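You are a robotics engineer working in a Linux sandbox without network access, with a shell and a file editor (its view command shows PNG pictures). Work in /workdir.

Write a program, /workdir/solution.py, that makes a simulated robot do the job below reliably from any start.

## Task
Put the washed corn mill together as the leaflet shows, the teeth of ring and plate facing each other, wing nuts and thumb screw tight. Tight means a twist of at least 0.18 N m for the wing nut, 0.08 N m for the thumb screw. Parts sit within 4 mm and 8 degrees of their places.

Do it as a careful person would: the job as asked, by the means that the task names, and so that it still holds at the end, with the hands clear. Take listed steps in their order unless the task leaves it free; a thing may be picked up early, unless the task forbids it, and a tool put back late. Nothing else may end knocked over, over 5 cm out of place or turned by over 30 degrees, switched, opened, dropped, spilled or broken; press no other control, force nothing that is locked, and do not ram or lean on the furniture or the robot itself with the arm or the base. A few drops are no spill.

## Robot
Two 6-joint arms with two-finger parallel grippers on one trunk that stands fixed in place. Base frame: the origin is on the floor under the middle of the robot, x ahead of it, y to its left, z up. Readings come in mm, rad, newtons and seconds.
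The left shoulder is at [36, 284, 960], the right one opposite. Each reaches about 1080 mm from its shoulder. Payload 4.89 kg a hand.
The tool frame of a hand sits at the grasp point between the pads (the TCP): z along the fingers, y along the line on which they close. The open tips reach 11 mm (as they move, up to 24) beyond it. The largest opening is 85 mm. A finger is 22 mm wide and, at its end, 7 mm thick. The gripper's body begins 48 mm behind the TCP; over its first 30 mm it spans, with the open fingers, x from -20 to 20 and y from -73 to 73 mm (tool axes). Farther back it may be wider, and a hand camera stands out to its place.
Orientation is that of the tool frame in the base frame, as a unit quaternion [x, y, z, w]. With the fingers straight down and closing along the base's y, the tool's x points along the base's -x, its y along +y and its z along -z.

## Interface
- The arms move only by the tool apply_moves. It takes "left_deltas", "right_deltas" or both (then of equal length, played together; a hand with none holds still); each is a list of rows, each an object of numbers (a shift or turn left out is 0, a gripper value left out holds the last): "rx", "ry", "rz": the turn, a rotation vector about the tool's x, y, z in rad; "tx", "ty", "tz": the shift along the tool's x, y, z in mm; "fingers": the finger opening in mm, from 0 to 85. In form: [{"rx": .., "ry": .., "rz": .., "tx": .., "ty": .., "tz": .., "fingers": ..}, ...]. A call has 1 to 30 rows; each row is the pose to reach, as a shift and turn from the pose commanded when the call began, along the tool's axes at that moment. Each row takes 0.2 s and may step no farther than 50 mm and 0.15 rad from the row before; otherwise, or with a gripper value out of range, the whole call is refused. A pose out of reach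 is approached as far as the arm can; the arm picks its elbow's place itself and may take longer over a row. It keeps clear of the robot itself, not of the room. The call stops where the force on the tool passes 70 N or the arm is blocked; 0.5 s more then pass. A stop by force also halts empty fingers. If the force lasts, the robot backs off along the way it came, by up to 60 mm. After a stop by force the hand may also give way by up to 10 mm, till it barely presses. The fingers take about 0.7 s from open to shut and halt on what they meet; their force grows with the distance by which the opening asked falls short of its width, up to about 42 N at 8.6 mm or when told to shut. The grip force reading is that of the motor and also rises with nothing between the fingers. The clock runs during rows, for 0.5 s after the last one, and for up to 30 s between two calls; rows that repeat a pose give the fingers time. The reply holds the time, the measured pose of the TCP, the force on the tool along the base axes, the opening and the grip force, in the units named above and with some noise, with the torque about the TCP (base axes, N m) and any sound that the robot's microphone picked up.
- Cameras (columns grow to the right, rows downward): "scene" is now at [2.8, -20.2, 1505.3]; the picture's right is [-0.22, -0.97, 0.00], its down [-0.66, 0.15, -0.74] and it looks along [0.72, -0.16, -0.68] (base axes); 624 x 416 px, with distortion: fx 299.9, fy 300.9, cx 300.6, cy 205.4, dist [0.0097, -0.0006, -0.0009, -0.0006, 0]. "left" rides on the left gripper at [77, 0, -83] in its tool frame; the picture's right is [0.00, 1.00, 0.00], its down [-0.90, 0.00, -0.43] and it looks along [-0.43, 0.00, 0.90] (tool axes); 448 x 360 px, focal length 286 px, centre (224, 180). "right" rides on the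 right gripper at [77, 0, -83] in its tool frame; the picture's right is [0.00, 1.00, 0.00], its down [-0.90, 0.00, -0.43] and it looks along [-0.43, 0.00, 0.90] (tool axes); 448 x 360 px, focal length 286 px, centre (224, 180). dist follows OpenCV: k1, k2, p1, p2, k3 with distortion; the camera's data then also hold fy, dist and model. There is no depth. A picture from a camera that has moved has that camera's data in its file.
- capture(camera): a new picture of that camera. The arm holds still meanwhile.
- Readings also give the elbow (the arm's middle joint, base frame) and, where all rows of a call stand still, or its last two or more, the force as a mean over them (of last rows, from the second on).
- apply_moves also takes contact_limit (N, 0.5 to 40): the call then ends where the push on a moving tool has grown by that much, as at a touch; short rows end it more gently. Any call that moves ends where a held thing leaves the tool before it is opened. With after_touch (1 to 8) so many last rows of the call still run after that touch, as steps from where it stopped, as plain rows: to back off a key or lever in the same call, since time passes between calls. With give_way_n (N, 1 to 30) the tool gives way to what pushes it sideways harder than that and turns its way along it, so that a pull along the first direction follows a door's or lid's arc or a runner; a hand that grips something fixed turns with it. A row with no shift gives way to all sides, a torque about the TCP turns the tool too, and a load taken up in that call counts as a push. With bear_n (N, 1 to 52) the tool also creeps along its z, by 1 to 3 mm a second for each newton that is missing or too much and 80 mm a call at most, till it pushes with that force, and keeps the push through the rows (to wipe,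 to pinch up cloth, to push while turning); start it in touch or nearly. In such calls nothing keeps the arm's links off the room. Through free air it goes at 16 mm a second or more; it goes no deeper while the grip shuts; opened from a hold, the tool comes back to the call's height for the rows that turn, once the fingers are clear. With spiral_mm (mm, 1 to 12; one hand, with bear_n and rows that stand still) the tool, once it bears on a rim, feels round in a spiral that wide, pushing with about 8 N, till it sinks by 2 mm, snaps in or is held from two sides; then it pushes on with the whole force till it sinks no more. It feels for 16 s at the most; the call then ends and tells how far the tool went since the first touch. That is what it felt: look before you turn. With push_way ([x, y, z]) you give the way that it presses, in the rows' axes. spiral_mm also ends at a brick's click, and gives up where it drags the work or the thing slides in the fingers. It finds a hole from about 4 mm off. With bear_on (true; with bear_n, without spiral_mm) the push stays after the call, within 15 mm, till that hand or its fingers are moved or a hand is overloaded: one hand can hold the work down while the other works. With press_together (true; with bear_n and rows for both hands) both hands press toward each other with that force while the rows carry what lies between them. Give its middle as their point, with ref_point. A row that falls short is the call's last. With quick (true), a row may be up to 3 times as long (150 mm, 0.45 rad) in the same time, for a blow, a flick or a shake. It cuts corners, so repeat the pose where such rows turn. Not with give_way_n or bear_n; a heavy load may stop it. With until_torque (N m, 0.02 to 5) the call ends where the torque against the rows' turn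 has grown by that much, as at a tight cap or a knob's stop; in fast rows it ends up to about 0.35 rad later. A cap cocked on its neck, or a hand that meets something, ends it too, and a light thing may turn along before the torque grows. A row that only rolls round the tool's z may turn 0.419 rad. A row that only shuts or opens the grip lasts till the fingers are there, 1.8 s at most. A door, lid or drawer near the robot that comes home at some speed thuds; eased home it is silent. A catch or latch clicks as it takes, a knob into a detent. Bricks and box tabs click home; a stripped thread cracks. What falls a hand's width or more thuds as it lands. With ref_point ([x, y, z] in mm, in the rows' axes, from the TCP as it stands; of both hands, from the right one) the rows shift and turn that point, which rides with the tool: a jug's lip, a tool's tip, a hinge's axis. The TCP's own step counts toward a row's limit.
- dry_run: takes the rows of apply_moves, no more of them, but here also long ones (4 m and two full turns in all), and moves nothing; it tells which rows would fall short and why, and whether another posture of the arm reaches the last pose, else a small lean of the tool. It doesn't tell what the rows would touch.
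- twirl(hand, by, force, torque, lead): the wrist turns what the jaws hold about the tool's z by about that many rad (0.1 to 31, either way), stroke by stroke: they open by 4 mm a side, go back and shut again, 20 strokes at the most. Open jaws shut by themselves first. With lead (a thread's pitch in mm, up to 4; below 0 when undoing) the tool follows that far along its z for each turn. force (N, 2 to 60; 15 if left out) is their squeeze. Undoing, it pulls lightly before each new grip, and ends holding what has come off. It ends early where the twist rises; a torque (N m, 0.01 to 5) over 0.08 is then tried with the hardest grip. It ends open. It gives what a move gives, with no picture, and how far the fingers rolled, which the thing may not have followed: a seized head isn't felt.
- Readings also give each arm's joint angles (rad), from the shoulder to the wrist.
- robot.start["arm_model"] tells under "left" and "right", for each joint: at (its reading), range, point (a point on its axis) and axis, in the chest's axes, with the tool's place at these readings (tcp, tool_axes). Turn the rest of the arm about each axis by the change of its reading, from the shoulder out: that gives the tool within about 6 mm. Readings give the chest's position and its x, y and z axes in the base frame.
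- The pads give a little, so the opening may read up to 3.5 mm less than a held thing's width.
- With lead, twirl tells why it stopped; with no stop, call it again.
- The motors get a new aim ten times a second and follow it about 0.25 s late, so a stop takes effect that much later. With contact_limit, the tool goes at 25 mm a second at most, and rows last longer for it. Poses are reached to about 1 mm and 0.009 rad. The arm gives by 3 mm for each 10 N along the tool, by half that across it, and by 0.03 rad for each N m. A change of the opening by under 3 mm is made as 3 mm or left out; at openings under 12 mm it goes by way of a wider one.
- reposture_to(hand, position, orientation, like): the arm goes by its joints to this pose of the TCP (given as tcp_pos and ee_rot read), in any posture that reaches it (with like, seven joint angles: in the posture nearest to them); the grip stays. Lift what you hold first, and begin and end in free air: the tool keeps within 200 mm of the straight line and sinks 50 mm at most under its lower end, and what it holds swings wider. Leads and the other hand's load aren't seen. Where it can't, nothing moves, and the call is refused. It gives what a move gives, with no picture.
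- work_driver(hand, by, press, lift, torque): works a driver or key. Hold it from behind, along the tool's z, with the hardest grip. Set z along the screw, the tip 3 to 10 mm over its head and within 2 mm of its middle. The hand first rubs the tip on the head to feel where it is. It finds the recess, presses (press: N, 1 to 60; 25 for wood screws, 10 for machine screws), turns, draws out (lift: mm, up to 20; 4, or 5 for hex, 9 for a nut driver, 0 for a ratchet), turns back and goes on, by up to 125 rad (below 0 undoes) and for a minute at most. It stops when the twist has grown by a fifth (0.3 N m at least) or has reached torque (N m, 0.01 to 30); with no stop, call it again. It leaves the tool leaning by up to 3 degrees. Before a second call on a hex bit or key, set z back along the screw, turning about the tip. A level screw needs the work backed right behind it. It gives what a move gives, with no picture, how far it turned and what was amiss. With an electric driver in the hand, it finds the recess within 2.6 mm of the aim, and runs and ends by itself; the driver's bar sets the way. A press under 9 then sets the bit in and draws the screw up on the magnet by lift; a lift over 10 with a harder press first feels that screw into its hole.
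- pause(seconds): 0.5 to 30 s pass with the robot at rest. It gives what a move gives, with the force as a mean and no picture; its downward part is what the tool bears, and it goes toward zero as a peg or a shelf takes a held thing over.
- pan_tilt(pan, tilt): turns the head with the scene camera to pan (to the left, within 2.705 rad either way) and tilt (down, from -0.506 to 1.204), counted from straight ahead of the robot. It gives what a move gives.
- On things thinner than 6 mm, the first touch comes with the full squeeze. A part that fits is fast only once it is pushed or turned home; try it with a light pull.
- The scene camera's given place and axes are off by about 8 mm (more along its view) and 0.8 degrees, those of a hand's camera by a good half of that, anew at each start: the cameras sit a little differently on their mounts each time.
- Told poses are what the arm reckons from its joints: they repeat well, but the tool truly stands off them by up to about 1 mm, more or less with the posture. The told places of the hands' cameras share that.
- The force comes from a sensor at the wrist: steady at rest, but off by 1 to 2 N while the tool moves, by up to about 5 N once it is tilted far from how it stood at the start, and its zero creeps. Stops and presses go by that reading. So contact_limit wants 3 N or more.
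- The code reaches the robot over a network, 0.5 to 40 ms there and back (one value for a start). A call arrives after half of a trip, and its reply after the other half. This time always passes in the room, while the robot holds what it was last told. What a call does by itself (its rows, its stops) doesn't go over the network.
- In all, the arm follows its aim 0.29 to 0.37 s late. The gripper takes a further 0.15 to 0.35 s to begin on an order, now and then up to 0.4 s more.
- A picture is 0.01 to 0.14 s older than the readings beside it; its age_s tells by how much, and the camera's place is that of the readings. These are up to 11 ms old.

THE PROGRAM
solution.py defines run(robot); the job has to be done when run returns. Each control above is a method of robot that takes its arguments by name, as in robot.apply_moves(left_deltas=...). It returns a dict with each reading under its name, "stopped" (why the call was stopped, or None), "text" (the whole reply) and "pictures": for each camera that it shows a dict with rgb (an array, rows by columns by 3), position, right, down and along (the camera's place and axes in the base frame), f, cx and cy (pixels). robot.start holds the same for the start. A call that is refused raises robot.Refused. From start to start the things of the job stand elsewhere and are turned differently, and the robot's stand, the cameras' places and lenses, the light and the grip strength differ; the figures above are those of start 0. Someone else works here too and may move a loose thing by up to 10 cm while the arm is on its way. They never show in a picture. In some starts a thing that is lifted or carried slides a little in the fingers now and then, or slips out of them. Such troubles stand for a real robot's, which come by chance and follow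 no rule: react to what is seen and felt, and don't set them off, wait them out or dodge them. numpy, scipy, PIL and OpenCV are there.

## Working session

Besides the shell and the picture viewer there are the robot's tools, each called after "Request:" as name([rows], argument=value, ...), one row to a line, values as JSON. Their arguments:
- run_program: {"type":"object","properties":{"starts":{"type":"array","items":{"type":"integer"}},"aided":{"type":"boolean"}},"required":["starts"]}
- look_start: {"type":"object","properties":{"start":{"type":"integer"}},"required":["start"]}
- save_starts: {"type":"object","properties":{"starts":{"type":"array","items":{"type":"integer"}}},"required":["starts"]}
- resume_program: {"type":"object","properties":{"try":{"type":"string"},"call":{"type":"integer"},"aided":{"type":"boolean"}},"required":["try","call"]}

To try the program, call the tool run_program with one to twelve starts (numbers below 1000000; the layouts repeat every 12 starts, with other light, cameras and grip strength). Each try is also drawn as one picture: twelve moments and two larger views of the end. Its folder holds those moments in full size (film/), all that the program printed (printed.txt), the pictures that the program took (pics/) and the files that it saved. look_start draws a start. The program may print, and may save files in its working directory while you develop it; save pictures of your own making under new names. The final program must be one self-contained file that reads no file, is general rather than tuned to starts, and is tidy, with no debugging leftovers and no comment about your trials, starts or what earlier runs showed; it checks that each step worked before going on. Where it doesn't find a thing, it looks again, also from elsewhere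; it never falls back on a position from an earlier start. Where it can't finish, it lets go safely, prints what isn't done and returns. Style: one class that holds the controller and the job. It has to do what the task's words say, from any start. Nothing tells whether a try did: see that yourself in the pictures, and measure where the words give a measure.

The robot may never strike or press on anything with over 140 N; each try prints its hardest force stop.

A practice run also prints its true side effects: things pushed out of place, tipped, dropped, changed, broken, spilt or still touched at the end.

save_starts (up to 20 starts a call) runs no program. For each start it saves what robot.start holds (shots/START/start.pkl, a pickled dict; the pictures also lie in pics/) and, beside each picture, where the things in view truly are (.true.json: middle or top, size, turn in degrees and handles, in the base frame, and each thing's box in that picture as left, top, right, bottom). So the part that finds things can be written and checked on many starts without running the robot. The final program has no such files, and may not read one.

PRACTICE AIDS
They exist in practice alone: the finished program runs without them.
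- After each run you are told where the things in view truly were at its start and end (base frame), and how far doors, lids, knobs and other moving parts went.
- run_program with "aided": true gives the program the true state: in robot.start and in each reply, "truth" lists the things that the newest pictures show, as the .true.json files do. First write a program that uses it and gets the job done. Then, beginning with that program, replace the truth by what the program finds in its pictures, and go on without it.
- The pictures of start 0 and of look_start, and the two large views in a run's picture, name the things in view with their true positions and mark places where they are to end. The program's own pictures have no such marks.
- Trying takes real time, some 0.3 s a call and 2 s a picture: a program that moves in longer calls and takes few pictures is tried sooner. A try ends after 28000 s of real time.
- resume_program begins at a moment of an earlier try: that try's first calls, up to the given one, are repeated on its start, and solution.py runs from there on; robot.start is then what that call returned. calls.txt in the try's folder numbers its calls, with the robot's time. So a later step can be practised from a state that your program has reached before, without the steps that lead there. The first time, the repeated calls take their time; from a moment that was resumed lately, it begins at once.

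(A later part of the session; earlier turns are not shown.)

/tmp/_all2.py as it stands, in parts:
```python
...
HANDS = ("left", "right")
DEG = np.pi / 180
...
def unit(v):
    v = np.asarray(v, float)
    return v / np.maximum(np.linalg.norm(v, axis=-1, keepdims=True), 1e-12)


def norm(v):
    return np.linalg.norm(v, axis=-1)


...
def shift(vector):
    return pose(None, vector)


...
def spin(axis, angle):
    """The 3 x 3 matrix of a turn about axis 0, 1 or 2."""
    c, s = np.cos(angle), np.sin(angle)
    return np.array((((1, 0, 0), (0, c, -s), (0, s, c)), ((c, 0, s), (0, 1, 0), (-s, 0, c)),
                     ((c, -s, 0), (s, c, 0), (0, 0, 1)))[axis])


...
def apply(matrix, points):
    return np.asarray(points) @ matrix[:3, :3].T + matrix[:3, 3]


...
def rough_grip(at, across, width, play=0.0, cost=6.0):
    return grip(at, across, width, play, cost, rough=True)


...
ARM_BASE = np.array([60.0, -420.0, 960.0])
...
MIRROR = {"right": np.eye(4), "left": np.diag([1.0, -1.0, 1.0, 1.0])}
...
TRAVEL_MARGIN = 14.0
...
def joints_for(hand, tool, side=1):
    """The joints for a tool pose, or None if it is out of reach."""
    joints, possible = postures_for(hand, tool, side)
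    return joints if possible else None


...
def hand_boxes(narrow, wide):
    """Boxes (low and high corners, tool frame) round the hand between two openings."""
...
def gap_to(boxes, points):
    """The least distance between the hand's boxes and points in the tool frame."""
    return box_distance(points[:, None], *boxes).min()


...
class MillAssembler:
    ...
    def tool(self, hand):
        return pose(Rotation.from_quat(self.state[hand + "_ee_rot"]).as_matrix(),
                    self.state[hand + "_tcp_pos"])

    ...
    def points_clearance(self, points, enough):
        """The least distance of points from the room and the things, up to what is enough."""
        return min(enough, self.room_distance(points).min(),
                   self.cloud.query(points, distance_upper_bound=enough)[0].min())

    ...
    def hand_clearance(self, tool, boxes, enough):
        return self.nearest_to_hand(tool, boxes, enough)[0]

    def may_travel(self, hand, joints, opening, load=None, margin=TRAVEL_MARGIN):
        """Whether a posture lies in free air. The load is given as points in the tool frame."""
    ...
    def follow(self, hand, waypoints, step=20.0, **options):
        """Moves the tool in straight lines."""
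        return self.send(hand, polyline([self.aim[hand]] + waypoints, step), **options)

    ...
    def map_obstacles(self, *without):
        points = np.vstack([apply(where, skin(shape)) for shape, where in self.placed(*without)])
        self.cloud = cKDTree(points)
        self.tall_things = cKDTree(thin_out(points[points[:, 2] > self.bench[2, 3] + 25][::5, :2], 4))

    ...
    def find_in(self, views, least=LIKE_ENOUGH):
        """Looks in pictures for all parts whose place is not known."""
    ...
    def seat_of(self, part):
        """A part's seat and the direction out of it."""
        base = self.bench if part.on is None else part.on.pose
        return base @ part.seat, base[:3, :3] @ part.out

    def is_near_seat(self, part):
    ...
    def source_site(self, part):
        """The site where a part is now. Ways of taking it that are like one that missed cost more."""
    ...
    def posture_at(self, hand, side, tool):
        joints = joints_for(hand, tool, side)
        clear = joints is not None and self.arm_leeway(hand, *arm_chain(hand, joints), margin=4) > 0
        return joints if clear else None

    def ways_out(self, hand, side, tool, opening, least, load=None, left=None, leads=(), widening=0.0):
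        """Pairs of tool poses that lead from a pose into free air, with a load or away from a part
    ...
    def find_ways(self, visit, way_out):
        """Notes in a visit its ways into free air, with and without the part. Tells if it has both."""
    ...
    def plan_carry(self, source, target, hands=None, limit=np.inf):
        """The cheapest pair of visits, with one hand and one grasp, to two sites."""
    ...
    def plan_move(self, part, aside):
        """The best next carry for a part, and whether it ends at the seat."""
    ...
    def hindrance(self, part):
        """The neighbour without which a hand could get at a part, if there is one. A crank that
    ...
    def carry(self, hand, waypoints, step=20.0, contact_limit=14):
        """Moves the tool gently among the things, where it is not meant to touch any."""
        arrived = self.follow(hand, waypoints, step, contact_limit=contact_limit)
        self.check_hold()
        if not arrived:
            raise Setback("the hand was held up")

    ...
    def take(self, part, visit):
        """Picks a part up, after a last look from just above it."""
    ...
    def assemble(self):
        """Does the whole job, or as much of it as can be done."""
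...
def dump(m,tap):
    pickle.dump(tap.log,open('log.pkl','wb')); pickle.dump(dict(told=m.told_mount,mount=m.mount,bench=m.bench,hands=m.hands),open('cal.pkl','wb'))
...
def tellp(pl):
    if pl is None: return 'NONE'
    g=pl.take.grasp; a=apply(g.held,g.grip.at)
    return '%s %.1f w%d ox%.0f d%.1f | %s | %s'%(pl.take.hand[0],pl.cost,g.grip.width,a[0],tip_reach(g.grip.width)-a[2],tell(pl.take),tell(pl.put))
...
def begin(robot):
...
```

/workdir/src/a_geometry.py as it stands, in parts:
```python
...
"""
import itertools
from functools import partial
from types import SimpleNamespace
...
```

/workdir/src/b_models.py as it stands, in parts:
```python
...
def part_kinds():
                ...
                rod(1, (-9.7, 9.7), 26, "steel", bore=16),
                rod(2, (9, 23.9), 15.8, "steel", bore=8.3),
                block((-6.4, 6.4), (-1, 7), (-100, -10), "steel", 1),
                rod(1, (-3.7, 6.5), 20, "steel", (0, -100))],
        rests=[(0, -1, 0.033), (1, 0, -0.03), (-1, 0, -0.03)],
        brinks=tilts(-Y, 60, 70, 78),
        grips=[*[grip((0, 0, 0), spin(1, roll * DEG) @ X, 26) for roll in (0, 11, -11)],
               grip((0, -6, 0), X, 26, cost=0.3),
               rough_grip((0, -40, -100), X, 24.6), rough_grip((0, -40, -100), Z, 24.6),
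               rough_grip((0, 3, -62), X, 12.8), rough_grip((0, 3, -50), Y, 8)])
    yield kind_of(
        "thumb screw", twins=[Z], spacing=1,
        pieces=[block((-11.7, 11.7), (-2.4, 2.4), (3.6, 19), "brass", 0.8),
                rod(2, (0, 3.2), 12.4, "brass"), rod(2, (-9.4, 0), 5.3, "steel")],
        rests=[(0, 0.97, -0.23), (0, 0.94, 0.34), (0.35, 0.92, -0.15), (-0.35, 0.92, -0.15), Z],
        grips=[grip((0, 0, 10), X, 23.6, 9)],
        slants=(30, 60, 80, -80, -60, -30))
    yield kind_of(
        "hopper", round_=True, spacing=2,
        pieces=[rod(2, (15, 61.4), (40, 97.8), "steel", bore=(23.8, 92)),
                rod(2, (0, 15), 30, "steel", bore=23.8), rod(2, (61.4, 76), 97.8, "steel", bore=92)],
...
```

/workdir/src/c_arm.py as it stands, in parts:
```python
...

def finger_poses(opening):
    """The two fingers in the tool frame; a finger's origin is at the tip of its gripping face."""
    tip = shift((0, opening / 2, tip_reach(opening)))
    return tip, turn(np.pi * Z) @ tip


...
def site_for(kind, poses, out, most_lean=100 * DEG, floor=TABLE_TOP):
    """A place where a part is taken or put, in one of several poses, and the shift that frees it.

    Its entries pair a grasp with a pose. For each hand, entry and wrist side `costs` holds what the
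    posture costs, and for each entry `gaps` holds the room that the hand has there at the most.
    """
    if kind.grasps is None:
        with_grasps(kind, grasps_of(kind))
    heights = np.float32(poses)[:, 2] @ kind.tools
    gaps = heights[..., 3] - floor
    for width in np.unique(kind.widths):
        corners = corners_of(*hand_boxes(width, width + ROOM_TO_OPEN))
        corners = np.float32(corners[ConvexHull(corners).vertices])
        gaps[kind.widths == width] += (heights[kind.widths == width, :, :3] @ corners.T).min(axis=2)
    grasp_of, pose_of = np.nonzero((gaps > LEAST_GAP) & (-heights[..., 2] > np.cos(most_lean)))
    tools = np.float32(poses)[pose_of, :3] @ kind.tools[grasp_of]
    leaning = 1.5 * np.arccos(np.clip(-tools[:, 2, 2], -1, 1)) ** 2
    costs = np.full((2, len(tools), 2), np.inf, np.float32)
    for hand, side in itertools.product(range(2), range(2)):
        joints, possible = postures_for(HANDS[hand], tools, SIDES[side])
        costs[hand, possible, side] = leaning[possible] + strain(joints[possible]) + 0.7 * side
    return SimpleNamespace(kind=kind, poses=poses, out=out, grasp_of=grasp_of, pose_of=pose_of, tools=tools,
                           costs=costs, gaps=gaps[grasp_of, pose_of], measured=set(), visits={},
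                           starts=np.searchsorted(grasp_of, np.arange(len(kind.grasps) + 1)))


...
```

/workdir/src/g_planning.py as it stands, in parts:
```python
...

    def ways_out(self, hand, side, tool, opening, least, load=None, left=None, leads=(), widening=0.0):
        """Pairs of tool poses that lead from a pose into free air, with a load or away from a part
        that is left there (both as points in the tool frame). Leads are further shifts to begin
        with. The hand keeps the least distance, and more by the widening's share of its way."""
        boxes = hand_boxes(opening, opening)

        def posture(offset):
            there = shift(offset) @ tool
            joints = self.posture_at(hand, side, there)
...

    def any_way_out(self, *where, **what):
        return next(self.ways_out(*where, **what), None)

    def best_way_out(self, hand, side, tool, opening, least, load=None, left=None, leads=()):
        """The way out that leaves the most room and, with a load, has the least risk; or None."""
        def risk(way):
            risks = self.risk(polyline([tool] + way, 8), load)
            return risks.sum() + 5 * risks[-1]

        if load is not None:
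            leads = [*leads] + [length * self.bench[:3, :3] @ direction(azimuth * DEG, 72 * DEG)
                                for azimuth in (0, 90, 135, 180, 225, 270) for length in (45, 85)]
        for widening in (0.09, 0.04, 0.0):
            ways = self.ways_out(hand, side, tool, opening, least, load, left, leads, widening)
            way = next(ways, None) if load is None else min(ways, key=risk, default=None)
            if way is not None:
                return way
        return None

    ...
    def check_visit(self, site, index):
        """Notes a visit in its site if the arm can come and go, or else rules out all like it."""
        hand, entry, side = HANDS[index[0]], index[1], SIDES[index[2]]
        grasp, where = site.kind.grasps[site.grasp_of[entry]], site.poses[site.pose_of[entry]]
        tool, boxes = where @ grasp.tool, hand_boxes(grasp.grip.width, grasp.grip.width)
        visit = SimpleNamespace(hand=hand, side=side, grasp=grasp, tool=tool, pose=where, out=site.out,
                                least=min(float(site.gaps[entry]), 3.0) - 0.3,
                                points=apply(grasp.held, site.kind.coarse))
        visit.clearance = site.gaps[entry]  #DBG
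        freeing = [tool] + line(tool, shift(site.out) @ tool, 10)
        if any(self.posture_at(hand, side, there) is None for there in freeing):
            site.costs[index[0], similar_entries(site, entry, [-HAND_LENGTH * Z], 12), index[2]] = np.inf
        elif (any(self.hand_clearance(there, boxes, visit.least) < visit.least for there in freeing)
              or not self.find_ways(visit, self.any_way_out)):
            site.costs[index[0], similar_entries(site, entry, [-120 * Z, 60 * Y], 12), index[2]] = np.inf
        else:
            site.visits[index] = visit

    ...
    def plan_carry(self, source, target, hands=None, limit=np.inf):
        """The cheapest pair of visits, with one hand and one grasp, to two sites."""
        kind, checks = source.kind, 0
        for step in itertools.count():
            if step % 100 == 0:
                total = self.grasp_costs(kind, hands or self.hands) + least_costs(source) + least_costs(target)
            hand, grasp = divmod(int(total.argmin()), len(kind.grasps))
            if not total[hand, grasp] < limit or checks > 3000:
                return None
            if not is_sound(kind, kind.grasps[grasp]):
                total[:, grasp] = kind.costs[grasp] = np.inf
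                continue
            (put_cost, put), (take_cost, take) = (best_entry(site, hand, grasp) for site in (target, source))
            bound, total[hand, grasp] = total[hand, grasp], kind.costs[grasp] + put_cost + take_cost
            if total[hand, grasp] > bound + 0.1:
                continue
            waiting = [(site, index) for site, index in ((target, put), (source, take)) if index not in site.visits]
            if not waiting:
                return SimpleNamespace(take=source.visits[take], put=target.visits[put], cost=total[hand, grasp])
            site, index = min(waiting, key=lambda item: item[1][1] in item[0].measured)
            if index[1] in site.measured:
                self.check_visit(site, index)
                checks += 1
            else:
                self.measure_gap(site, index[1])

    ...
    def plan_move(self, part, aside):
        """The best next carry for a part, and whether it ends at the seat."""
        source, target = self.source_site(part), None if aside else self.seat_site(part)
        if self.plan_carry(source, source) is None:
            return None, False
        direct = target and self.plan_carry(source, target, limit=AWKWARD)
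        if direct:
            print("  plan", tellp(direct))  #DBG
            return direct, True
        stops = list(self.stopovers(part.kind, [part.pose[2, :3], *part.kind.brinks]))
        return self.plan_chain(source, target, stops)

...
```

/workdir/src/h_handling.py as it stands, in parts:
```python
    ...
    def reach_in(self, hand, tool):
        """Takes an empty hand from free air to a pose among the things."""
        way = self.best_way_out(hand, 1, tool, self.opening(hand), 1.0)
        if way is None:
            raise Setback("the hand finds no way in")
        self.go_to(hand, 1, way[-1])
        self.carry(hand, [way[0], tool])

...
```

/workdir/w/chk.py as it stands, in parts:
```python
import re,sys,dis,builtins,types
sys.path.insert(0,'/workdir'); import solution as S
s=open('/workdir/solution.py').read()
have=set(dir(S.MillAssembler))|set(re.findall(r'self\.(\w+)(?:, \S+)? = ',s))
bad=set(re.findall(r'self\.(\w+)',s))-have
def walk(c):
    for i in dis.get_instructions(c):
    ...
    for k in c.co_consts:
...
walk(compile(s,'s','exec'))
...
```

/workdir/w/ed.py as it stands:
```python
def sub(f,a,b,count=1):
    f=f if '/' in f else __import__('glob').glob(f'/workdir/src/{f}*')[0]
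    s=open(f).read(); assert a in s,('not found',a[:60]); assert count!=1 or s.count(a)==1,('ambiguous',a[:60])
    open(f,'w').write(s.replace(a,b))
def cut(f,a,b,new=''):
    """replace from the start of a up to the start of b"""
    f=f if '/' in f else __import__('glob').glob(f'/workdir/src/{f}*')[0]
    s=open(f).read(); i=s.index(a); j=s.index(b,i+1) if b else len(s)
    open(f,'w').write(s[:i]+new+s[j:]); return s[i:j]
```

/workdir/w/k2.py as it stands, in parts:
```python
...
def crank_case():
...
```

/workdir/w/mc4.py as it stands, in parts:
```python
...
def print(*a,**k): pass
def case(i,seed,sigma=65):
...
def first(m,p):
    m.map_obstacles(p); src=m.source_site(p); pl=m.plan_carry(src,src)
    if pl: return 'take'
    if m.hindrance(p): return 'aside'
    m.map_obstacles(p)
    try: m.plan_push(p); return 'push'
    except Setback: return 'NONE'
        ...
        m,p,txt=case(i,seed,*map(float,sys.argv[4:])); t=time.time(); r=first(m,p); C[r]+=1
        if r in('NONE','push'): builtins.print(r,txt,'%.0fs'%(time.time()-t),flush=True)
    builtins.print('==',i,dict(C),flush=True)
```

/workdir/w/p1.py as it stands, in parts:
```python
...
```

```bash
cd /workdir && export OMP_NUM_THREADS=1 && cp -r src w/src_039 && python - <<'E'
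import sys; sys.path.insert(0,'w')
from ed import *
sub('a_','import itertools\n','import heapq\nimport itertools\n')
sub('c_','''def finger_poses(opening):''','''def winding_path(passable, arrived, heading, step=6.0):
    """Shifts that lead step by step to where one has arrived, along a heading where they can; or None."""
    queue, seen = [(0.0, [(0, 0, 0)])], {(0, 0, 0)}
    for _ in range(500):
        if not queue:
            break
        cells = heapq.heappop(queue)[1]
        shifts = step * np.array(cells[1:])
        if len(shifts) and not passable(shifts[-1]):
            continue
        if len(shifts) and arrived(shifts[-1]):
            return shifts
        for cell in set(itertools.product(*[(n - 1, n, n + 1) for n in cells[-1]])) - seen:
            seen.add(cell)
            heapq.heappush(queue, (0.4 * norm(cell) - heading @ cell, cells + [cell]))
    return None


def finger_poses(opening):''')
sub('c_','''costs=costs, gaps=gaps[grasp_of, pose_of], measured=set(), visits={},
''','''costs=costs, gaps=gaps[grasp_of, pose_of], measured=set(), visits={}, winding=False,
''')
cut('g_','    def ways_out(self','    def any_way_out','''    def ways_out(self, hand, side, tool, opening, least, load=None, left=None, leads=(), widening=0.0,
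                 winding=False):
        """Lists of tool poses that lead from a pose into free air, with a load or away from a part
        that is left there (both as points in the tool frame). A way is either a shift and a rise,
        for which leads are further shifts to begin with, or winding. The hand keeps the least
        distance, and more by the widening's share of its way."""
        boxes = hand_boxes(opening, opening)

        def passable(offset):
            there, more = shift(offset) @ tool, widening * min(norm(offset), 80)
            room = min(1 + 0.15 * norm(offset), 4) + more / 2
            return (self.posture_at(hand, side, there) is not None
                    and self.hand_clearance(there, boxes, least + more) >= least + more
                    and (load is None or self.points_clearance(apply(there, load), room) >= room)
                    and (left is None or gap_to(boxes, left - offset @ tool[:3, :3]) >= 1.5))

        def arrived(offset):
            joints = joints_for(hand, shift(offset) @ tool, side)
            return (self.may_travel(hand, joints, opening, load, TRAVEL_MARGIN + 5)
                    and (left is None or gap_to(boxes, left - offset @ tool[:3, :3]) > TRAVEL_MARGIN + 5))

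        homeward = unit((apply(MIRROR[hand], ARM_BASE) - tool[:3, 3]) * (1, 1, 0))
        back, start = -tool[:3, 2], joints_for(hand, tool, side)
        level = unit(back * (1, 1, 0) + 0.01 * homeward)
        up = Z + 0.2 * homeward * (start is None or start[2] < 0.7)
        if winding:
            shifts = winding_path(passable, arrived, unit(up + 0.5 * back))
            if shifts is not None:
                yield [shift(offset) @ tool for offset in shifts]
            return
        sideways = [way * np.cross(Z, homeward) + 10 * homeward + 8 * Z for way in (110, -110)]
        for first in [0 * Z, 30 * back, *leads, 80 * back, 60 * unit(homeward + Z),
                      60 * level + 8 * Z, 130 * level + 16 * Z, 170 * level + 20 * Z, *sideways]:
            count = int(norm(first) / 8)
            if all(passable(first * (n + 1) / count) for n in range(count)):
                rises = itertools.takewhile(passable, first + np.r_[0:40:8, 40:260:16][:, None] * up)
                top = next(filter(arrived, rises), None)
                if top is not None:
                    yield [shift(first) @ tool, shift(top) @ tool]

''')
sub('g_','''        for widening in (0.09, 0.04, 0.0):
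            ways = self.ways_out(hand, side, tool, opening, least, load, left, leads, widening)
''','''        for winding, widening in itertools.product((False, True), (0.09, 0.04, 0.0)):
            ways = self.ways_out(hand, side, tool, opening, least, load, left, leads, widening, winding)
''')
sub('g_','or not self.find_ways(visit, self.any_way_out)):','or not self.find_ways(visit, partial(self.any_way_out, winding=site.winding))):')
sub('g_','''                checks += 1
''','''                checks += 30 if site.winding else 1
''')
sub('g_','''        if self.plan_carry(source, source) is None:
            return None, False
''','''        if self.plan_carry(source, source) is None:
            source = self.source_site(part)
            source.winding, source.out = True, source.out if self.is_near_seat(part) else 6 * Z
            if self.plan_carry(source, source) is None:
                return None, False
''')
sub('h_','self.carry(hand, [way[0], tool])','self.carry(hand, way[-2::-1] + [tool])')
E
python - <<'E'
s=open('/workdir/w/mc4.py').read()
s=s.replace("""    if m.hindrance(p)""","""    src=m.source_site(p); src.winding=True; src.out=6*Z
    if m.plan_carry(src,src): return 'wind'
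    if m.hindrance(p)""").replace("in('NONE','push')","in('NONE','push','wind')")
open('/workdir/w/mc4.py','w').write(s)
open('/workdir/w/mc5.py','w').write('''# redo the hard cases listed in files (from mc4 with sigma 90)
exec(open('/workdir/w/mc4.py').read().split("if __name__=='__main__':\\n  import")[0])
for l in open(sys.argv[1]):
    if l[:2]=='==' or len(sys.argv)>2 and not l.startswith(sys.argv[2]): continue
    i,seed=map(int,l.split()[1].split('/')); m,p,txt=case(i,seed,90); t=time.time(); r=first(m,p)
    builtins.print(r,txt,'was',l.split()[0],'%.0fs'%(time.time()-t),flush=True)
''')
E
cp w/o1.txt w/hard1.txt; cp w/o2.txt w/hard2.txt
cat > w/k4.py <<'E'
exec(open('/workdir/w/k2.py').read().split("if __name__==")[0])
m,p=crank_case(); m.map_obstacles(p); t=time.time(); pl,seat=m.plan_move(p,False); print(tellp(pl),seat,time.time()-t)
if pl:
    m.find_ways(pl.take,m.best_way_out); print(time.time()-t)
    for w in pl.take.loaded,pl.take.empty: print([tuple(map(int,(x-pl.take.tool)[:3,3].round())) for x in w])
E
python w/k4.py; (timeout 500 python w/mc5.py w/hard1.txt > w/o1.txt 2>&1 &) ; timeout 500 python w/mc5.py w/hard2.txt > w/o2.txt 2>&1; cat w/o1.txt w/o2.txt
```

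```text
  chain 3 r 7.4 w8 ox0 d7.0 | lean1 az49 s1 c6.0 | lean1 az-119 s1 c6.0 >> l 9.9 w24 ox0 d7.0 | lean30 az153 s1 c3.6 | lean60 az31 s1 c6.0 >> r 3.8 w26 ox4 d7.0 | lean38 az-59 s1 c6.0 | lean49 az-89 s1 c5.8 [0, 80, 4, 1]
r 7.4 w8 ox0 d7.0 | lean1 az49 s1 c6.0 | lean1 az-119 s1 c6.0 False 4.2670347690582275
5.029626131057739
[(0, 0, 6), (0, 0, 12), (6, 0, 18), (6, 0, 24), (6, 0, 30), (6, 0, 36), (6, 0, 42), (12, 0, 48), (12, 0, 54), (12, 0, 60), (12, 0, 66), (12, 0, 72), (12, 0, 78), (6, 0, 84), (6, 0, 90), (0, 0, 96), (-6, 0, 102), (-12, 6, 108), (-18, 6, 114), (-24, 12, 120), (-24, 12, 126), (-24, 12, 132), (-30, 12, 138), (-36, 6, 144), (-42, 0, 150), (-48, -6, 156), (-54, -6, 162), (-54, -6, 168)]
[(0, 0, 6), (0, 0, 12), (6, 0, 18), (6, 0, 24), (6, 0, 30), (12, 0, 36), (12, 0, 42), (12, 0, 48), (12, 0, 54), (12, 0, 60), (12, 0, 66), (12, 0, 72), (12, 0, 78), (6, 0, 84), (6, 0, 90), (0, 0, 96), (-6, 0, 102), (-12, -6, 108), (-18, -6, 114), (-24, -6, 120), (-30, -6, 126), (-36, -6, 132), (-42, -6, 138), (-42, -6, 144), (-48, -6, 150), (-54, -6, 156), (-54, -6, 162), (-54, -6, 168)]
NONE 0/5 L2 auger at [187.  75.] up [1. 0. 0.] was NONE 1s
NONE 0/15 L3 auger at [205.  26.] up [1. 0. 0.] was NONE 1s
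NONE 1/8 L3 ring at [179.  49.] up [0. 0. 1.] was NONE 1s
NONE 1/14 L11 ring at [150. -23.] up [0. 0. 1.] was NONE 1s
NONE 1/19 L6 ring at [136.  28.] up [ 0.  0. -1.] was NONE 1s
NONE 1/37 L0 ring at [225.  39.] up [ 0.  0. -1.] was NONE 1s
NONE 1/41 L8 ring at [209. 139.] up [0. 0. 1.] was NONE 1s
wind 2/1 L11 plate at [ 73. -76.] up [1. 0. 0.] was NONE 3s
NONE 2/6 L10 plate at [231.  71.] up [1. 0. 0.] was NONE 1s
NONE 2/13 L9 plate at [103.  35.] up [0. 0. 1.] was NONE 2s
push 2/15 L11 plate at [26. 43.] up [ 0.5  0.  -0.9] was push 9s
wind 2/21 L2 plate at [30. 11.] up [ 1.   0.  -0.3] was NONE 2s
NONE 2/43 L2 plate at [203.  27.] up [1.  0.  0.3] was NONE 2s
NONE 3/38 L2 colla at [91. 24.] up [1. 0. 0.] was NONE 2s
push 3/46 L3 colla at [-7. 19.] up [0. 0. 1.] was push 12s
NONE 4/0 L8 yoke at [192. 123.] up [-0.5  0.  -0.9] was NONE 3s
NONE 4/1 L8 yoke at [ 66. -43.] up [-0.5  0.  -0.9] was NONE 4s
NONE 4/5 L0 yoke at [235.  11.] up [ 0.  -0.6 -0.8] was NONE 1s
NONE 4/17 L10 yoke at [151.  50.] up [-0.5  0.  -0.9] was NONE 3s
NONE 4/19 L1 yoke at [ 150. -111.] up [ 0.  -0.6 -0.8] was NONE 5s
NONE 4/28 L11 yoke at [114.  22.] up [0.  1.  0.1] was NONE 2s
push 4/31 L2 yoke at [84. 68.] up [0. 0. 1.] was push 3s
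push 5/1 L10 wing  at [113. -41.] up [ 0.  0. -1.] was push 2s
NONE 5/4 L0 wing  at [172.  32.] up [0.3 0.9 0.1] was NONE 1s
NONE 5/5 L7 wing  at [134.  19.] up [ 0.  0. -1.] was NONE 1s
NONE 5/8 L6 wing  at [ 52. -55.] up [ 0.   0.9 -0.5] was NONE 4s
NONE 5/11 L1 wing  at [249.  11.] up [ 0.   0.9 -0.5] was NONE 1s
NONE 5/12 L11 wing  at [174.  34.] up [ 0.  0. -1.] was NONE 1s
wind 5/14 L6 wing  at [ 24. 100.] up [ 0.  0. -1.] was push 1s
NONE 5/16 L2 wing  at [212.  73.] up [0.3 0.9 0.1] was NONE 1s
NONE 5/18 L9 wing  at [ 192. -122.] up [0. 1. 0.] was NONE 1s
NONE 5/22 L0 wing  at [ 212. -190.] up [0. 0. 1.] was NONE 1s
NONE 5/24 L2 wing  at [188. -61.] up [-0.3  0.9  0.1] was NONE 1s
NONE 5/26 L0 wing  at [233. -39.] up [ 0.  0. -1.] was NONE 1s
wind 5/29 L0 wing  at [115.  16.] up [0. 0. 1.] was NONE 0s
wind 5/32 L1 wing  at [ 102. -130.] up [0. 0. 1.] was push 1s
NONE 5/35 L2 wing  at [27. 55.] up [0. 1. 0.] was NONE 5s
NONE 5/42 L2 wing  at [177. -52.] up [ 0.  0. -1.] was NONE 1s
NONE 5/45 L6 wing  at [221.  28.] up [0.3 0.9 0.1] was NONE 1s
NONE 7/33 L9 space at [ 52. -27.] up [1. 0. 0.] was NONE 9s
NONE 8/2 L0 crank at [ 232. -126.] up [ 0. -1.  0.] was NONE 1s
push 8/9 L5 crank at [  83. -271.] up [ 0. -1.  0.] was push 12s
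push 8/12 L6 crank at [ 130. -382.] up [ 0. -1.  0.] was push 1s
push 8/15 L3 crank at [ 108. -105.] up [-1.  0. -0.] was push 1s
push 8/16 L11 crank at [ 154. -226.] up [-1.  0. -0.] was push 1s
push 8/33 L6 crank at [  67. -137.] up [ 1.  0. -0.] was push 2s
NONE 9/2 L1 thumb at [ 124. -159.] up [0.  0.9 0.3] was NONE 2s
NONE 9/6 L7 thumb at [43. 13.] up [ 0.4  0.9 -0.2] was NONE 3s
NONE 9/15 L8 thumb at [202. -28.] up [ 0.4  0.9 -0.2] was NONE 1s
push 9/23 L7 thumb at [  49. -154.] up [ 0.   1.  -0.2] was push 3s
NONE 9/48 L7 thumb at [  -1. -106.] up [0. 0. 1.] was NONE 8s
push 10/29 L4 hoppe at [ 150. -335.] up [0.9 0.  0.5] was push 10s
wind 10/33 L5 hoppe at [124.  12.] up [0. 0. 1.] was push 5s
push 10/35 L3 hoppe at [-37.  42.] up [0. 0. 1.] was push 13s
wind 11/0 L1 lid at [ -17. -227.] up [ 0.5  0.  -0.9] was push 4s
NONE 11/2 L1 lid at [170. -31.] up [0. 0. 1.] was NONE 2s
push 11/3 L9 lid at [  60. -170.] up [ 0.5  0.  -0.9] was push 3s
push 11/4 L5 lid at [-149.  -53.] up [ 0.  0. -1.] was push 5s
NONE 11/6 L10 lid at [ 97. -18.] up [ 0.  0. -1.] was NONE 1s
push 11/8 L7 lid at [  81. -177.] up [ 0.  0. -1.] was push 2s
push 11/9 L8 lid at [-86. -41.] up [ 0.  0. -1.] was push 4s
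push 11/10 L4 lid at [  -5. -217.] up [ 0.5  0.  -0.9] was push 4s
NONE 11/11 L3 lid at [109. -45.] up [ 0.  0. -1.] was NONE 2s
push 11/12 L9 lid at [ -75. -176.] up [ 0.  0. -1.] was push 2s
push 11/13 L2 lid at [-96.  23.] up [ 0.  0. -1.] was push 4s
push 11/14 L7 lid at [  89. -125.] up [ 0.  0. -1.] was push 3s
wind 11/15 L6 lid at [145. -61.] up [ 0.5  0.  -0.9] was NONE 2s
NONE 11/17 L7 lid at [ 75. -11.] up [ 0.5  0.  -0.9] was NONE 3s
NONE 11/18 L11 lid at [157.  43.] up [ 0.  0. -1.] was NONE 1s
push 11/21 L2 lid at [ -77. -163.] up [ 0.  0. -1.] was push 2s
NONE 11/23 L1 lid at [ 101. -102.] up [ 0.  0. -1.] was NONE 2s
NONE 11/24 L9 lid at [201.  33.] up [0. 0. 1.] was NONE 1s
push 11/25 L4 lid at [-114.  -83.] up [ 0.  0. -1.] was push 2s
push 11/26 L9 lid at [-50. -12.] up [ 0.  0. -1.] was push 14s
push 11/28 L3 lid at [-101.  227.] up [ 0.  0. -1.] was push 2s
NONE 11/29 L5 lid at [ 81. -18.] up [ 0.  0. -1.] was NONE 2s
push 11/30 L5 lid at [105.   1.] up [ 0.  0. -1.] was push 2s
push 11/31 L11 lid at [105. -79.] up [ 0.  0. -1.] was push 2s
push 11/32 L11 lid at [53.  1.] up [ 0.  0. -1.] was push 2s
NONE 11/33 L1 lid at [ 128. -142.] up [ 0.5  0.  -0.9] was NONE 2s
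push 11/36 L8 lid at [ -26. -171.] up [ 0.5  0.  -0.9] was push 33s
NONE 11/38 L9 lid at [  36. -194.] up [ 0.5  0.  -0.9] was NONE 3s
NONE 11/40 L6 lid at [144.  -1.] up [ 0.5  0.  -0.9] was NONE 1s
push 11/41 L2 lid at [ -86. -160.] up [ 0.  0. -1.] was push 2s
push 11/42 L6 lid at [ 117. -213.] up [ 0.  0. -1.] was push 2s
NONE 11/44 L3 lid at [125. -49.] up [ 0.5  0.  -0.9] was NONE 2s
NONE 11/45 L8 lid at [125. -47.] up [ 0.5  0.  -0.9] was NONE 2s
push 11/47 L4 lid at [  82. -128.] up [ 0.5  0.  -0.9] was push 1s
push 11/48 L8 lid at [-86. -57.] up [ 0.  0. -1.] was push 3s
push 11/49 L0 lid at [-119. -209.] up [ 0.  0. -1.] was push 2s
NONE 12/5 L0 cup at [ 214. -123.] up [1.  0.  0.2] was NONE 1s
NONE 12/8 L2 cup at [109.  37.] up [ 0.  0. -1.] was NONE 2s
```

```bash
cd /workdir && export OMP_NUM_THREADS=1; python - <<'E'
import sys; sys.path.insert(0,'w')
from ed import *
sub('b_','''               rough_grip((0, -40, -100), X, 24.6), rough_grip((0, -40, -100), Z, 24.6),
               rough_grip((0, 3, -62), X, 12.8), rough_grip((0, 3, -50), Y, 8)])
''','''               rough_grip((0, -40, -100), X, 24.6), rough_grip((0, -40, -100), Z, 24.6),
               rough_grip((0, 3, -62), X, 12.8), rough_grip((0, 3, -50), Y, 8),
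               *[rough_grip((0, 3, z), Y, 8, cost=8) for z in (-30, -72)],
               *[rough_grip((0, -38, -100), spin(1, roll * DEG) @ Z, 24.6, 3, 8) for roll in (-24, -12, 12, 24)]])
''')
E
grep " 8/" w/hard2.txt > w/hard8.txt; python w/mc5.py w/hard8.txt; python w/k4.py | cut -c1-300; (timeout 550 python w/mc4.py 8 0 60 > w/o1.txt 2>&1 &) ; timeout 550 python w/mc4.py 8 60 120 > w/o2.txt 2>&1; sleep 15; cat w/o1.txt w/o2.txt
```

```text
NONE 8/2 L0 crank at [ 232. -126.] up [ 0. -1.  0.] was NONE 1s
wind 8/9 L5 crank at [  83. -271.] up [ 0. -1.  0.] was push 9s
take 8/12 L6 crank at [ 130. -382.] up [ 0. -1.  0.] was push 0s
push 8/15 L3 crank at [ 108. -105.] up [-1.  0. -0.] was push 2s
push 8/16 L11 crank at [ 154. -226.] up [-1.  0. -0.] was push 1s
take 8/33 L6 crank at [  67. -137.] up [ 1.  0. -0.] was push 0s
  chain 3 r 7.4 w8 ox0 d7.0 | lean1 az49 s1 c6.0 | lean1 az-119 s1 c6.0 >> l 9.9 w24 ox0 d7.0 | lean30 az153 s1 c3.6 | lean60 az31 s1 c6.0 >> r 3.8 w26 ox4 d7.0 | lean38 az-59 s1 c6.0 | lean49 az-89 s1 c5.8 [0, 80, 4, 1]
r 7.4 w8 ox0 d7.0 | lean1 az49 s1 c6.0 | lean1 az-119 s1 c6.0 False 5.679967641830444
6.823479652404785
[(0, 0, 6), (0, 0, 12), (6, 0, 18), (6, 0, 24), (6, 0, 30), (6, 0, 36), (6, 0, 42), (12, 0, 48), (12, 0, 54), (12, 0, 60), (12, 0, 66), (12, 0, 72), (12, 0, 78), (6, 0, 84), (6, 0, 90), (0, 0, 96), (-6, 0, 102), (-12, 6, 108), (-18, 6, 114), (-24, 12, 120), (-24, 12, 126), (-24, 12, 132), (-30, 12, 
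[(0, 0, 6), (0, 0, 12), (6, 0, 18), (6, 0, 24), (6, 0, 30), (12, 0, 36), (12, 0, 42), (12, 0, 48), (12, 0, 54), (12, 0, 60), (12, 0, 66), (12, 0, 72), (12, 0, 78), (6, 0, 84), (6, 0, 90), (0, 0, 96), (-6, 0, 102), (-12, -6, 108), (-18, -6, 114), (-24, -6, 120), (-30, -6, 126), (-36, -6, 132), (-42, 
push 8/19 L2 crank at [  34. -296.] up [-1.  0. -0.] 4s
wind 8/27 L5 crank at [  72. -243.] up [ 1.  0. -0.] 1s
NONE 8/52 L1 crank at [ 163. -207.] up [ 1.  0. -0.] 1s
== 8 {'take': 57, 'push': 1, 'wind': 1, 'NONE': 1}
push 8/65 L1 crank at [  99. -288.] up [ 0. -1.  0.] 3s
push 8/85 L9 crank at [  85. -356.] up [-1.  0. -0.] 1s
wind 8/110 L1 crank at [  62. -191.] up [ 0. -1.  0.] 1s
== 8 {'take': 57, 'push': 2, 'wind': 1}
```

```bash
cd /workdir && grep -n "def begin" -B2 -A28 w/dev.py; cat w/build.py w/t4.py w/t10.py; sed -n 590,640p runs/039_start852010/calls.txt | awk '{printf "%s:%s:%s  ",$1,$2,$4}'
```

```text
54-    m.map_obstacles(); return d['extra']
55-CK=None
56:def begin(robot):
57-    global print
58-    import builtins,re
59-    log=open('log.txt','w')
60-    def print(*a,**k): SETBACKS[0]+=str(a[0]).startswith('Setback'); log.write(re.sub(r' +',' ',' '.join(map(str,a))).replace('[ ','[').replace(' ]',']')+'\n'); log.flush()
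61-    tap=Tap(robot)
62-    if CK is not None:
63-        d=dict(f=1,cx=1,cy=1,rgb=np.zeros((4,4,3)),right=X,down=Y,along=Z,position=X)
64-        tap.start=dict(robot.start,pictures=dict(left=d,right=d))
65-        if 'left_tcp_pos' not in tap.start: tap.start=dict(tap.pause(seconds=0.5),pictures=dict(left=d,right=d))
66-        tap.n+=CKN
67-    m=MillAssembler(tap); m.extra=restore(m,CK) if CK is not None else None
68-    return m
69-
70-SETBACKS=[0]; MOST=[6]
71-def step_begins(m,part):
72-    if part.steps==1: print('#####',part.kind.name); SETBACKS[0]=0
73-    checkpoint(m)
74-    if SETBACKS[0]>=MOST[0]: raise Setback('dev limit')
import sys,glob
# build.py driver [run call]
s=''.join(open(f).read() for f in sorted(glob.glob('/workdir/src/*.py')))+open('/workdir/w/dev.py').read()
if len(sys.argv)>2:
    d=glob.glob(f'/workdir/runs/{sys.argv[2]}*')[0]; s+='CK=%r\nCKN=%s\n'%(open(f'{d}/ck{sys.argv[3]}.pkl','rb').read(),sys.argv[3])
open('/workdir/solution.py','w').write(s+open(f'/workdir/w/{sys.argv[1]}.py').read())

def run(robot):
    m=begin(robot); MOST[0]=12
    if CK is not None: m.get_bearings=lambda:None
    try: m.assemble()
    except Exception: print(traceback.format_exc())
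    dump(m,m.robot)

# practice-only: lets go of the load at random moments to exercise the recovery
DROPS=2; TIGHTEN=False; LOOK=True; FUSE=(1,17); ONLY=None
class Clumsy(MillAssembler):
    def send(s,hand,tools,fingers=None,**o):
        h=s.hold
        if h is None or h.hand!=hand or fingers is not None: return super().send(hand,tools,fingers,**o)
        if not hasattr(h,'fuse'): h.fuse=s.dice.uniform(*FUSE) if getattr(h.part,'drops',0)<DROPS else 1e9
        prev=s.aim[hand]
        for k,t in enumerate(tools):
            h.fuse-=max(0.2,apart(prev,t)/25*('contact_limit' in o)); prev=t
            if h.fuse<0: break
        else: return super().send(hand,tools,fingers,**o)
        a=max(k-4,0)
        if a and not super().send(hand,tools[:a],**o): return False
        T=tools[a:k+(2 if 'contact_limit' in o else 4)]
        rows=[dict(zip(("tx","ty","tz","rx","ry","rz"),six_of(inverse(s.aim[hand])@t).round(5).tolist())) for t in T]
        rows[k-a]['fingers']=min(h.opening+14,85)
        s.robot.apply_moves(**{hand+'_deltas':rows},**o)
        s.state=s.robot.apply_moves(**{hand+'_deltas':[dict(fingers=0)]}); s.aim[hand]=s.tool(hand)
        s.state['stopped']='left the tool'; h.fuse=1e9; h.part.drops=getattr(h.part,'drops',0)+1; SETBACKS[0]-=1; h.part.steps=min(h.part.steps,2)
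        s.fell=h.part,apply(tools[k]@h.held,h.part.kind.shape.middle)
        print('DROP',h.part.kind.name,'from',apply(inverse(s.bench),s.fell[1]).round())
        return False
    def recover(s):
        super().recover()
        if getattr(s,'fell',None) and LOOK:
            (part,at),s.fell=s.fell,None; s.map_obstacles(); s.robot.tag='drop%d %s'%(s.robot.n,part.kind.name); at=at*(1,1,0)+(0,0,760); t=None
            for toward in (direction(np.pi,0.3),direction(2.1,0.8),direction(-2.1,0.8)):
                for hand in s.nearest_hands(at,s.hands):
                    if s.look(hand,at,s.bench[:3,:3]@toward,300,slack=0.6) is not None: break
                tr=[t for t in s.robot.truth or [] if t['name']==NAME.get(part.kind.name,part.kind.name) and all(p is part or p.pose is None or p.kind is not part.kind or norm(apply(p.pose,p.kind.shape.middle)-t['centre'])>10 for p in s.parts)]
                if tr: t=tr[0]; at=np.array(t['centre'])
            print('LANDED',s.robot.tag,t and (apply(inverse(s.bench),at).round(),t['size'],t.get('tilt')),'near seat' if part.pose is not None else ''); s.robot.tag=''; checkpoint(s)
    def scan(s,targets,toward=Z):
        return super().scan(targets,toward) if toward[2]>0.99 else []
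MillAssembler=Clumsy
def run(robot):
    m=begin(robot); MOST[0]=5; m.dice=np.random.default_rng(int(abs(robot.start['pictures']['left']['rgb'].sum())) if CK is None else CKN)
    try:
        if CK is None: m.get_bearings()
        for p in m.parts:
            if not TIGHTEN and p.thread: p.guided_=p.guided
        if not TIGHTEN: m.undone=lambda:[p for p in m.parts if not p.fitted and not getattr(p,'skip',0)]
        while m.undone():
            try: m.work()
            except Setback as e:
                p=m.undone()[0]; print('SKIP',p.kind.name,e); m.doubted=[]
                for q in m.parts:
                    if q is p or q.on is p or q.kind.name in {'auger':('plate','collar','spacer','crank','thumb screw'),'yoke':('wing nut',)}.get(p.kind.name,()): q.skip=1
                if m.hold: h=m.hold.hand; m.hold.part.pose=None; m.hold=None; m.set_fingers(h,85)
        m.withdraw()
    except Exception: print(traceback.format_exc())
    dump(m,m.robot)
590:1362.4:apply_moves  591:1363.9:apply_moves  592:1363.9:capture  593:1367.7:apply_moves  594:1367.7:capture  595:1375.6:apply_moves  596:1376.8:apply_moves  597:1381.5:apply_moves  598:1383.6:apply_moves  599:1383.6:capture  600:1386.7:apply_moves  601:1386.7:capture  602:1391.7:apply_moves  603:1396.0:apply_moves  604:1396.0:capture  605:1398.1:apply_moves  606:1398.1:capture  607:1400.1:apply_moves  608:1401.4:apply_moves  609:1403.7:apply_moves  610:1406.8:apply_moves  611:1416.6:apply_moves  612:1418.0:pause  613:1419.4:apply_moves  614:1422.6:apply_moves  615:1424.2:apply_moves  616:1425.8:apply_moves  617:1425.8:capture  618:1428.7:apply_moves  619:1428.7:capture  620:1432.6:apply_moves  621:1432.6:capture  622:1434.0:apply_moves  623:1434.1:capture  624:1438.6:apply_moves  625:1438.6:capture  626:1441.9:apply_moves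  627:1441.9:capture  628:1446.0:apply_moves  629:1446.0:capture  630:1451.0:apply_moves  631:1451.0:capture  632:1453.6:apply_moves  633:1453.6:capture  634:1458.0:apply_moves  635:1458.0:capture  636:1465.1:apply_moves  637:1467.0:apply_moves  638:1472.1:apply_moves  639:1474.1:apply_moves  640:1479.6:apply_moves  
```

```bash
cd /workdir && cat > w/t12.py <<'E'

# practice only: go on from a resumed final run in which the first DONE parts are fitted
DONE=8
def run(robot):
    st=dict(robot.pause(seconds=0.5)); st['pictures']={h:robot.capture(camera=h)['pictures'][h] for h in HANDS}; st.setdefault('head pan, tilt',[-0.2,0.7])
    class R:
        start=st
        def __getattr__(s,n): return getattr(robot,n)
    m=begin(R()); MOST[0]=12; find_in=m.find_in
    def first(views,*a):
        m.find_in=find_in
        for p in m.parts[:DONE]: p.pose=m.seat_of(p)[0]; p.fitted=p.tight=True
        find_in(views,*a)
    m.find_in=first
    for h in HANDS: m.follow(h,[shift(120*Z*(m.tool(h)[2,3]<1000))@m.tool(h)])
    m.assemble(); dump(m,m.robot)
E
python w/build.py t12 && python w/chk.py
```

```text
undefined {'CKN'} unused ['true_world']
```

Request:
resume_program(try="039_start852010", call=784, aided=true)

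```text
refused: call: 1 to 775 in that try
```

Request:
resume_program(try="039_start852010", call=775, aided=true)

```text
start 852010: the program ran to its end; ended at 2787 s after 361 calls; force stops 0; side effects: none; picture: runs/040_start852010/film.png
truly, at the start (base frame, mm): feed auger middle [652.0, 105.0, 764.0], turned 68.0 degrees; grinding ring middle [673.0, -109.0, 777.0], turned -90.0 degrees; grinding plate middle [979.0, -293.0, 749.0], turned 148.0 degrees; brass collar middle [689.0, -371.0, 759.0], turned -100.0 degrees; yoke middle [777.0, 79.0, 758.0], turned -154.0 degrees; nylon spacer middle [737.0, -423.0, 753.0], turned 3.0 degrees; crank middle [925.0, -459.0, 830.0], turned -90.0 degrees; hopper middle [833.0, -517.0, 778.0], turned -67.0 degrees; wooden hopper lid middle [839.0, -303.0, 757.0], turned 172.0 degrees; small enamel cup middle [885.0, 117.0, 757.0], turned 13.0 degrees; wing nut middle [647.0, -310.0, 755.0], turned 132.0 degrees; wing nut middle [707.0, -158.0, 755.0], turned 111.0 degrees; thumb screw middle [645.0, -546.0, 746.0], turned 94.0 degrees
truly, at the end (base frame, mm): grinding ring middle [880.0, -126.0, 889.0], turned -90.0 degrees; grinding plate middle [880.0, -112.0, 888.0], turned -90.0 degrees; brass collar middle [880.0, -95.0, 888.0], turned -90.0 degrees; yoke middle [881.0, -58.0, 884.0], turned -90.0 degrees; crank middle [880.0, -287.0, 845.0], turned -91.0 degrees; hopper middle [880.0, -176.0, 954.0], turned 54.0 degrees; wooden hopper lid middle [880.0, -176.0, 1002.0], turned 158.0 degrees; small enamel cup middle [880.0, -109.0, 769.0], turned -8.0 degrees; wing nut middle [828.0, -72.0, 886.0], turned 69.0 degrees; wing nut middle [932.0, -72.0, 886.0], turned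 -12.0 degrees; thumb screw middle [880.0, -258.0, 919.0], turned 96.0 degrees
```

```bash
cd /workdir; sed -n '/##### crank/,/##### thumb/p' runs/040_start852010/log.txt | cut -c1-220 | head -80
```

```text
##### crank
== checkpoint 47 clock 2010.9 cpu 21 pic 0 MB 230
 tumbled 0.41 0.41 0
examined crank 2 0.41 at [91.2 -183.8 12.3] up [-1. -0.03 0.02] err [-0. 0.8 -0.7]
 chain 6 r 7.7 w8 ox0 d7.0 | lean2 az176 s1 c4.4 | lean1 az-119 s1 c6.0 >> l 10.0 w24 ox0 d7.0 | lean40 az152 s1 c2.8 | lean50 az31 s1 c6.0 >> r 3.9 w26 ox4 d7.0 | lean33 az-59 s1 c6.0 | lean55 az-89 s1 c6.0 [0, 83, 5, 1
 pre-grasp 0.58 0.39 [-0.9 -0.3 -0.17] [-0.05 -0.03 0.31] at [90.6 -184.1 13.2] up [-1. -0.03 0.02] err [-0.7 0.5 0.2]
 at grasp [0.43 -0.24 0.3 -0. -0. -0.] [-0.1 -0.3 0.5]
 closed 8 8.8 26.0 [-1.2 -0.7 1.2]
 lifted 8.8 [-0.2 -0.5 -1.2] [0.12 0.02 -0.02]
 in hand 0.53 0.53 [0.12 0.12 0.05] [-0.31 -0.12 0.22] at [-140.5 -139.9 32.1] up [-1. 0.01 -0.03] err [0.2 0.5 0.1]
[65] apply_moves stopped in row 8 (right hand): the force on the tool changed by as much as was asked; the commanded pose now lies on the row's line, as far along as the tool got
 laid [0.31 -0.13 0.02] [-0.6 -1. 0.]
== checkpoint 67 clock 2084.5 cpu 30 pic 4 MB 240
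 tumbled 0.44 0.44 0
examined crank 2 0.44 at [-139.4 -139.7 11.8] up [-1. -0.03 0.02] err [0.3 0.7 -1.2]
 chain 4 r 11.2 w24 ox0 d4.5 | lean28 az147 s1 c3.1 | lean60 az-118 s1 c6.0 >> r 3.9 w26 ox4 d7.0 | lean33 az150 s1 c6.0 | lean55 az-89 s1 c6.0 [0, 3, 1]
 pre-grasp 0.6 0.38 [-0.43 -0.29 -0.29] [0.21 0.01 0.3] at [-140.1 -140. 13.2] up [-1. -0.03 0.01] err [-0.4 0.4 0.2]
 at grasp [-0.35 -0.1 0.03 -0. 0. -0.] [-0.1 0.5 0.1]
 closed 24.6 25.6 26.3 [0.1 0.6 0.1]
 lifted 25.6 [0.2 -0.6 -2.] [0.14 0.02 0.02]
 in hand 0.6 0.6 [-0.08 0.37 0.59] [-0.42 0.06 0.04] at [-121. 289.7 57.1] up [0. -1. 0.03] err [-0.6 0.2 1.1]
[87] apply_moves stopped in row 7 (right hand): the force on the tool changed by as much as was asked; the commanded pose now lies on the row's line, as far along as the tool got
 laid [-0.3 -0.05 0.19] [0.7 -2.7 2.1]
== checkpoint 89 clock 2135.8 cpu 40 pic 8 MB 240
 tumbled 0.46 0.46 0
examined crank 2 0.46 at [-119.3 290.2 38.5] up [0.01 -1. 0.02] err [0.2 0.6 -0.5]
 plan r 3.9 w26 ox4 d7.0 | lean33 az150 s1 c6.0 | lean55 az-89 s1 c6.0
 pre-grasp 0.62 0.45 [-0.35 0.48 -0.5] [0.1 0.3 -0.04] at [-119.5 290.6 38.6] up [0. -1. 0.03] err [0. 1. -0.4]
 at grasp [0.34 0.37 -0.6 -0. -0. 0.] [-0.5 0.2 -0.3]
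 closed 26 24.8 26.1 [-0.3 0.4 0.7]
 lifted 24.8 [-0.1 0. -1.6] [0.05 0.08 -0.01]
 in hand 0.63 0.63 [-0.43 1.02 -0.39] [0.72 0.12 0.22] at [-29.3 -229.1 119.2] up [-0.01 -0. 1.] err [0.5 0.3 0.2]
 in hand 0.63 0.63 [0. -0. 0.] [0. -0. -0.] at [0.4 -198.9 104.5] up [-0.01 0. 1.] err [0.2 0.6 0.5]
 drift [0.43 0.92 0.53] clearance 0
[112] apply_moves stopped in row 16 (right hand): the force on the tool changed by as much as was asked; the commanded pose now lies on the row's line, as far along as the tool got
 pushed [0. 0.] gap 1.1 skew 0.3 [0.21 0. 0.34] [-1.5 -4.6 0.5]
== checkpoint 115 clock 2205.1 cpu 48 pic 13 MB 240
 inspect 2 0.66 0.66 mill 0.68 [-0.03 -0.25 -0.24] [1.5 -0.03 -0.01] at [-0. -156.5 104.1] up [0. 0.03 1.] err [-0.3 0. -0.9]
##### thumb screw
```

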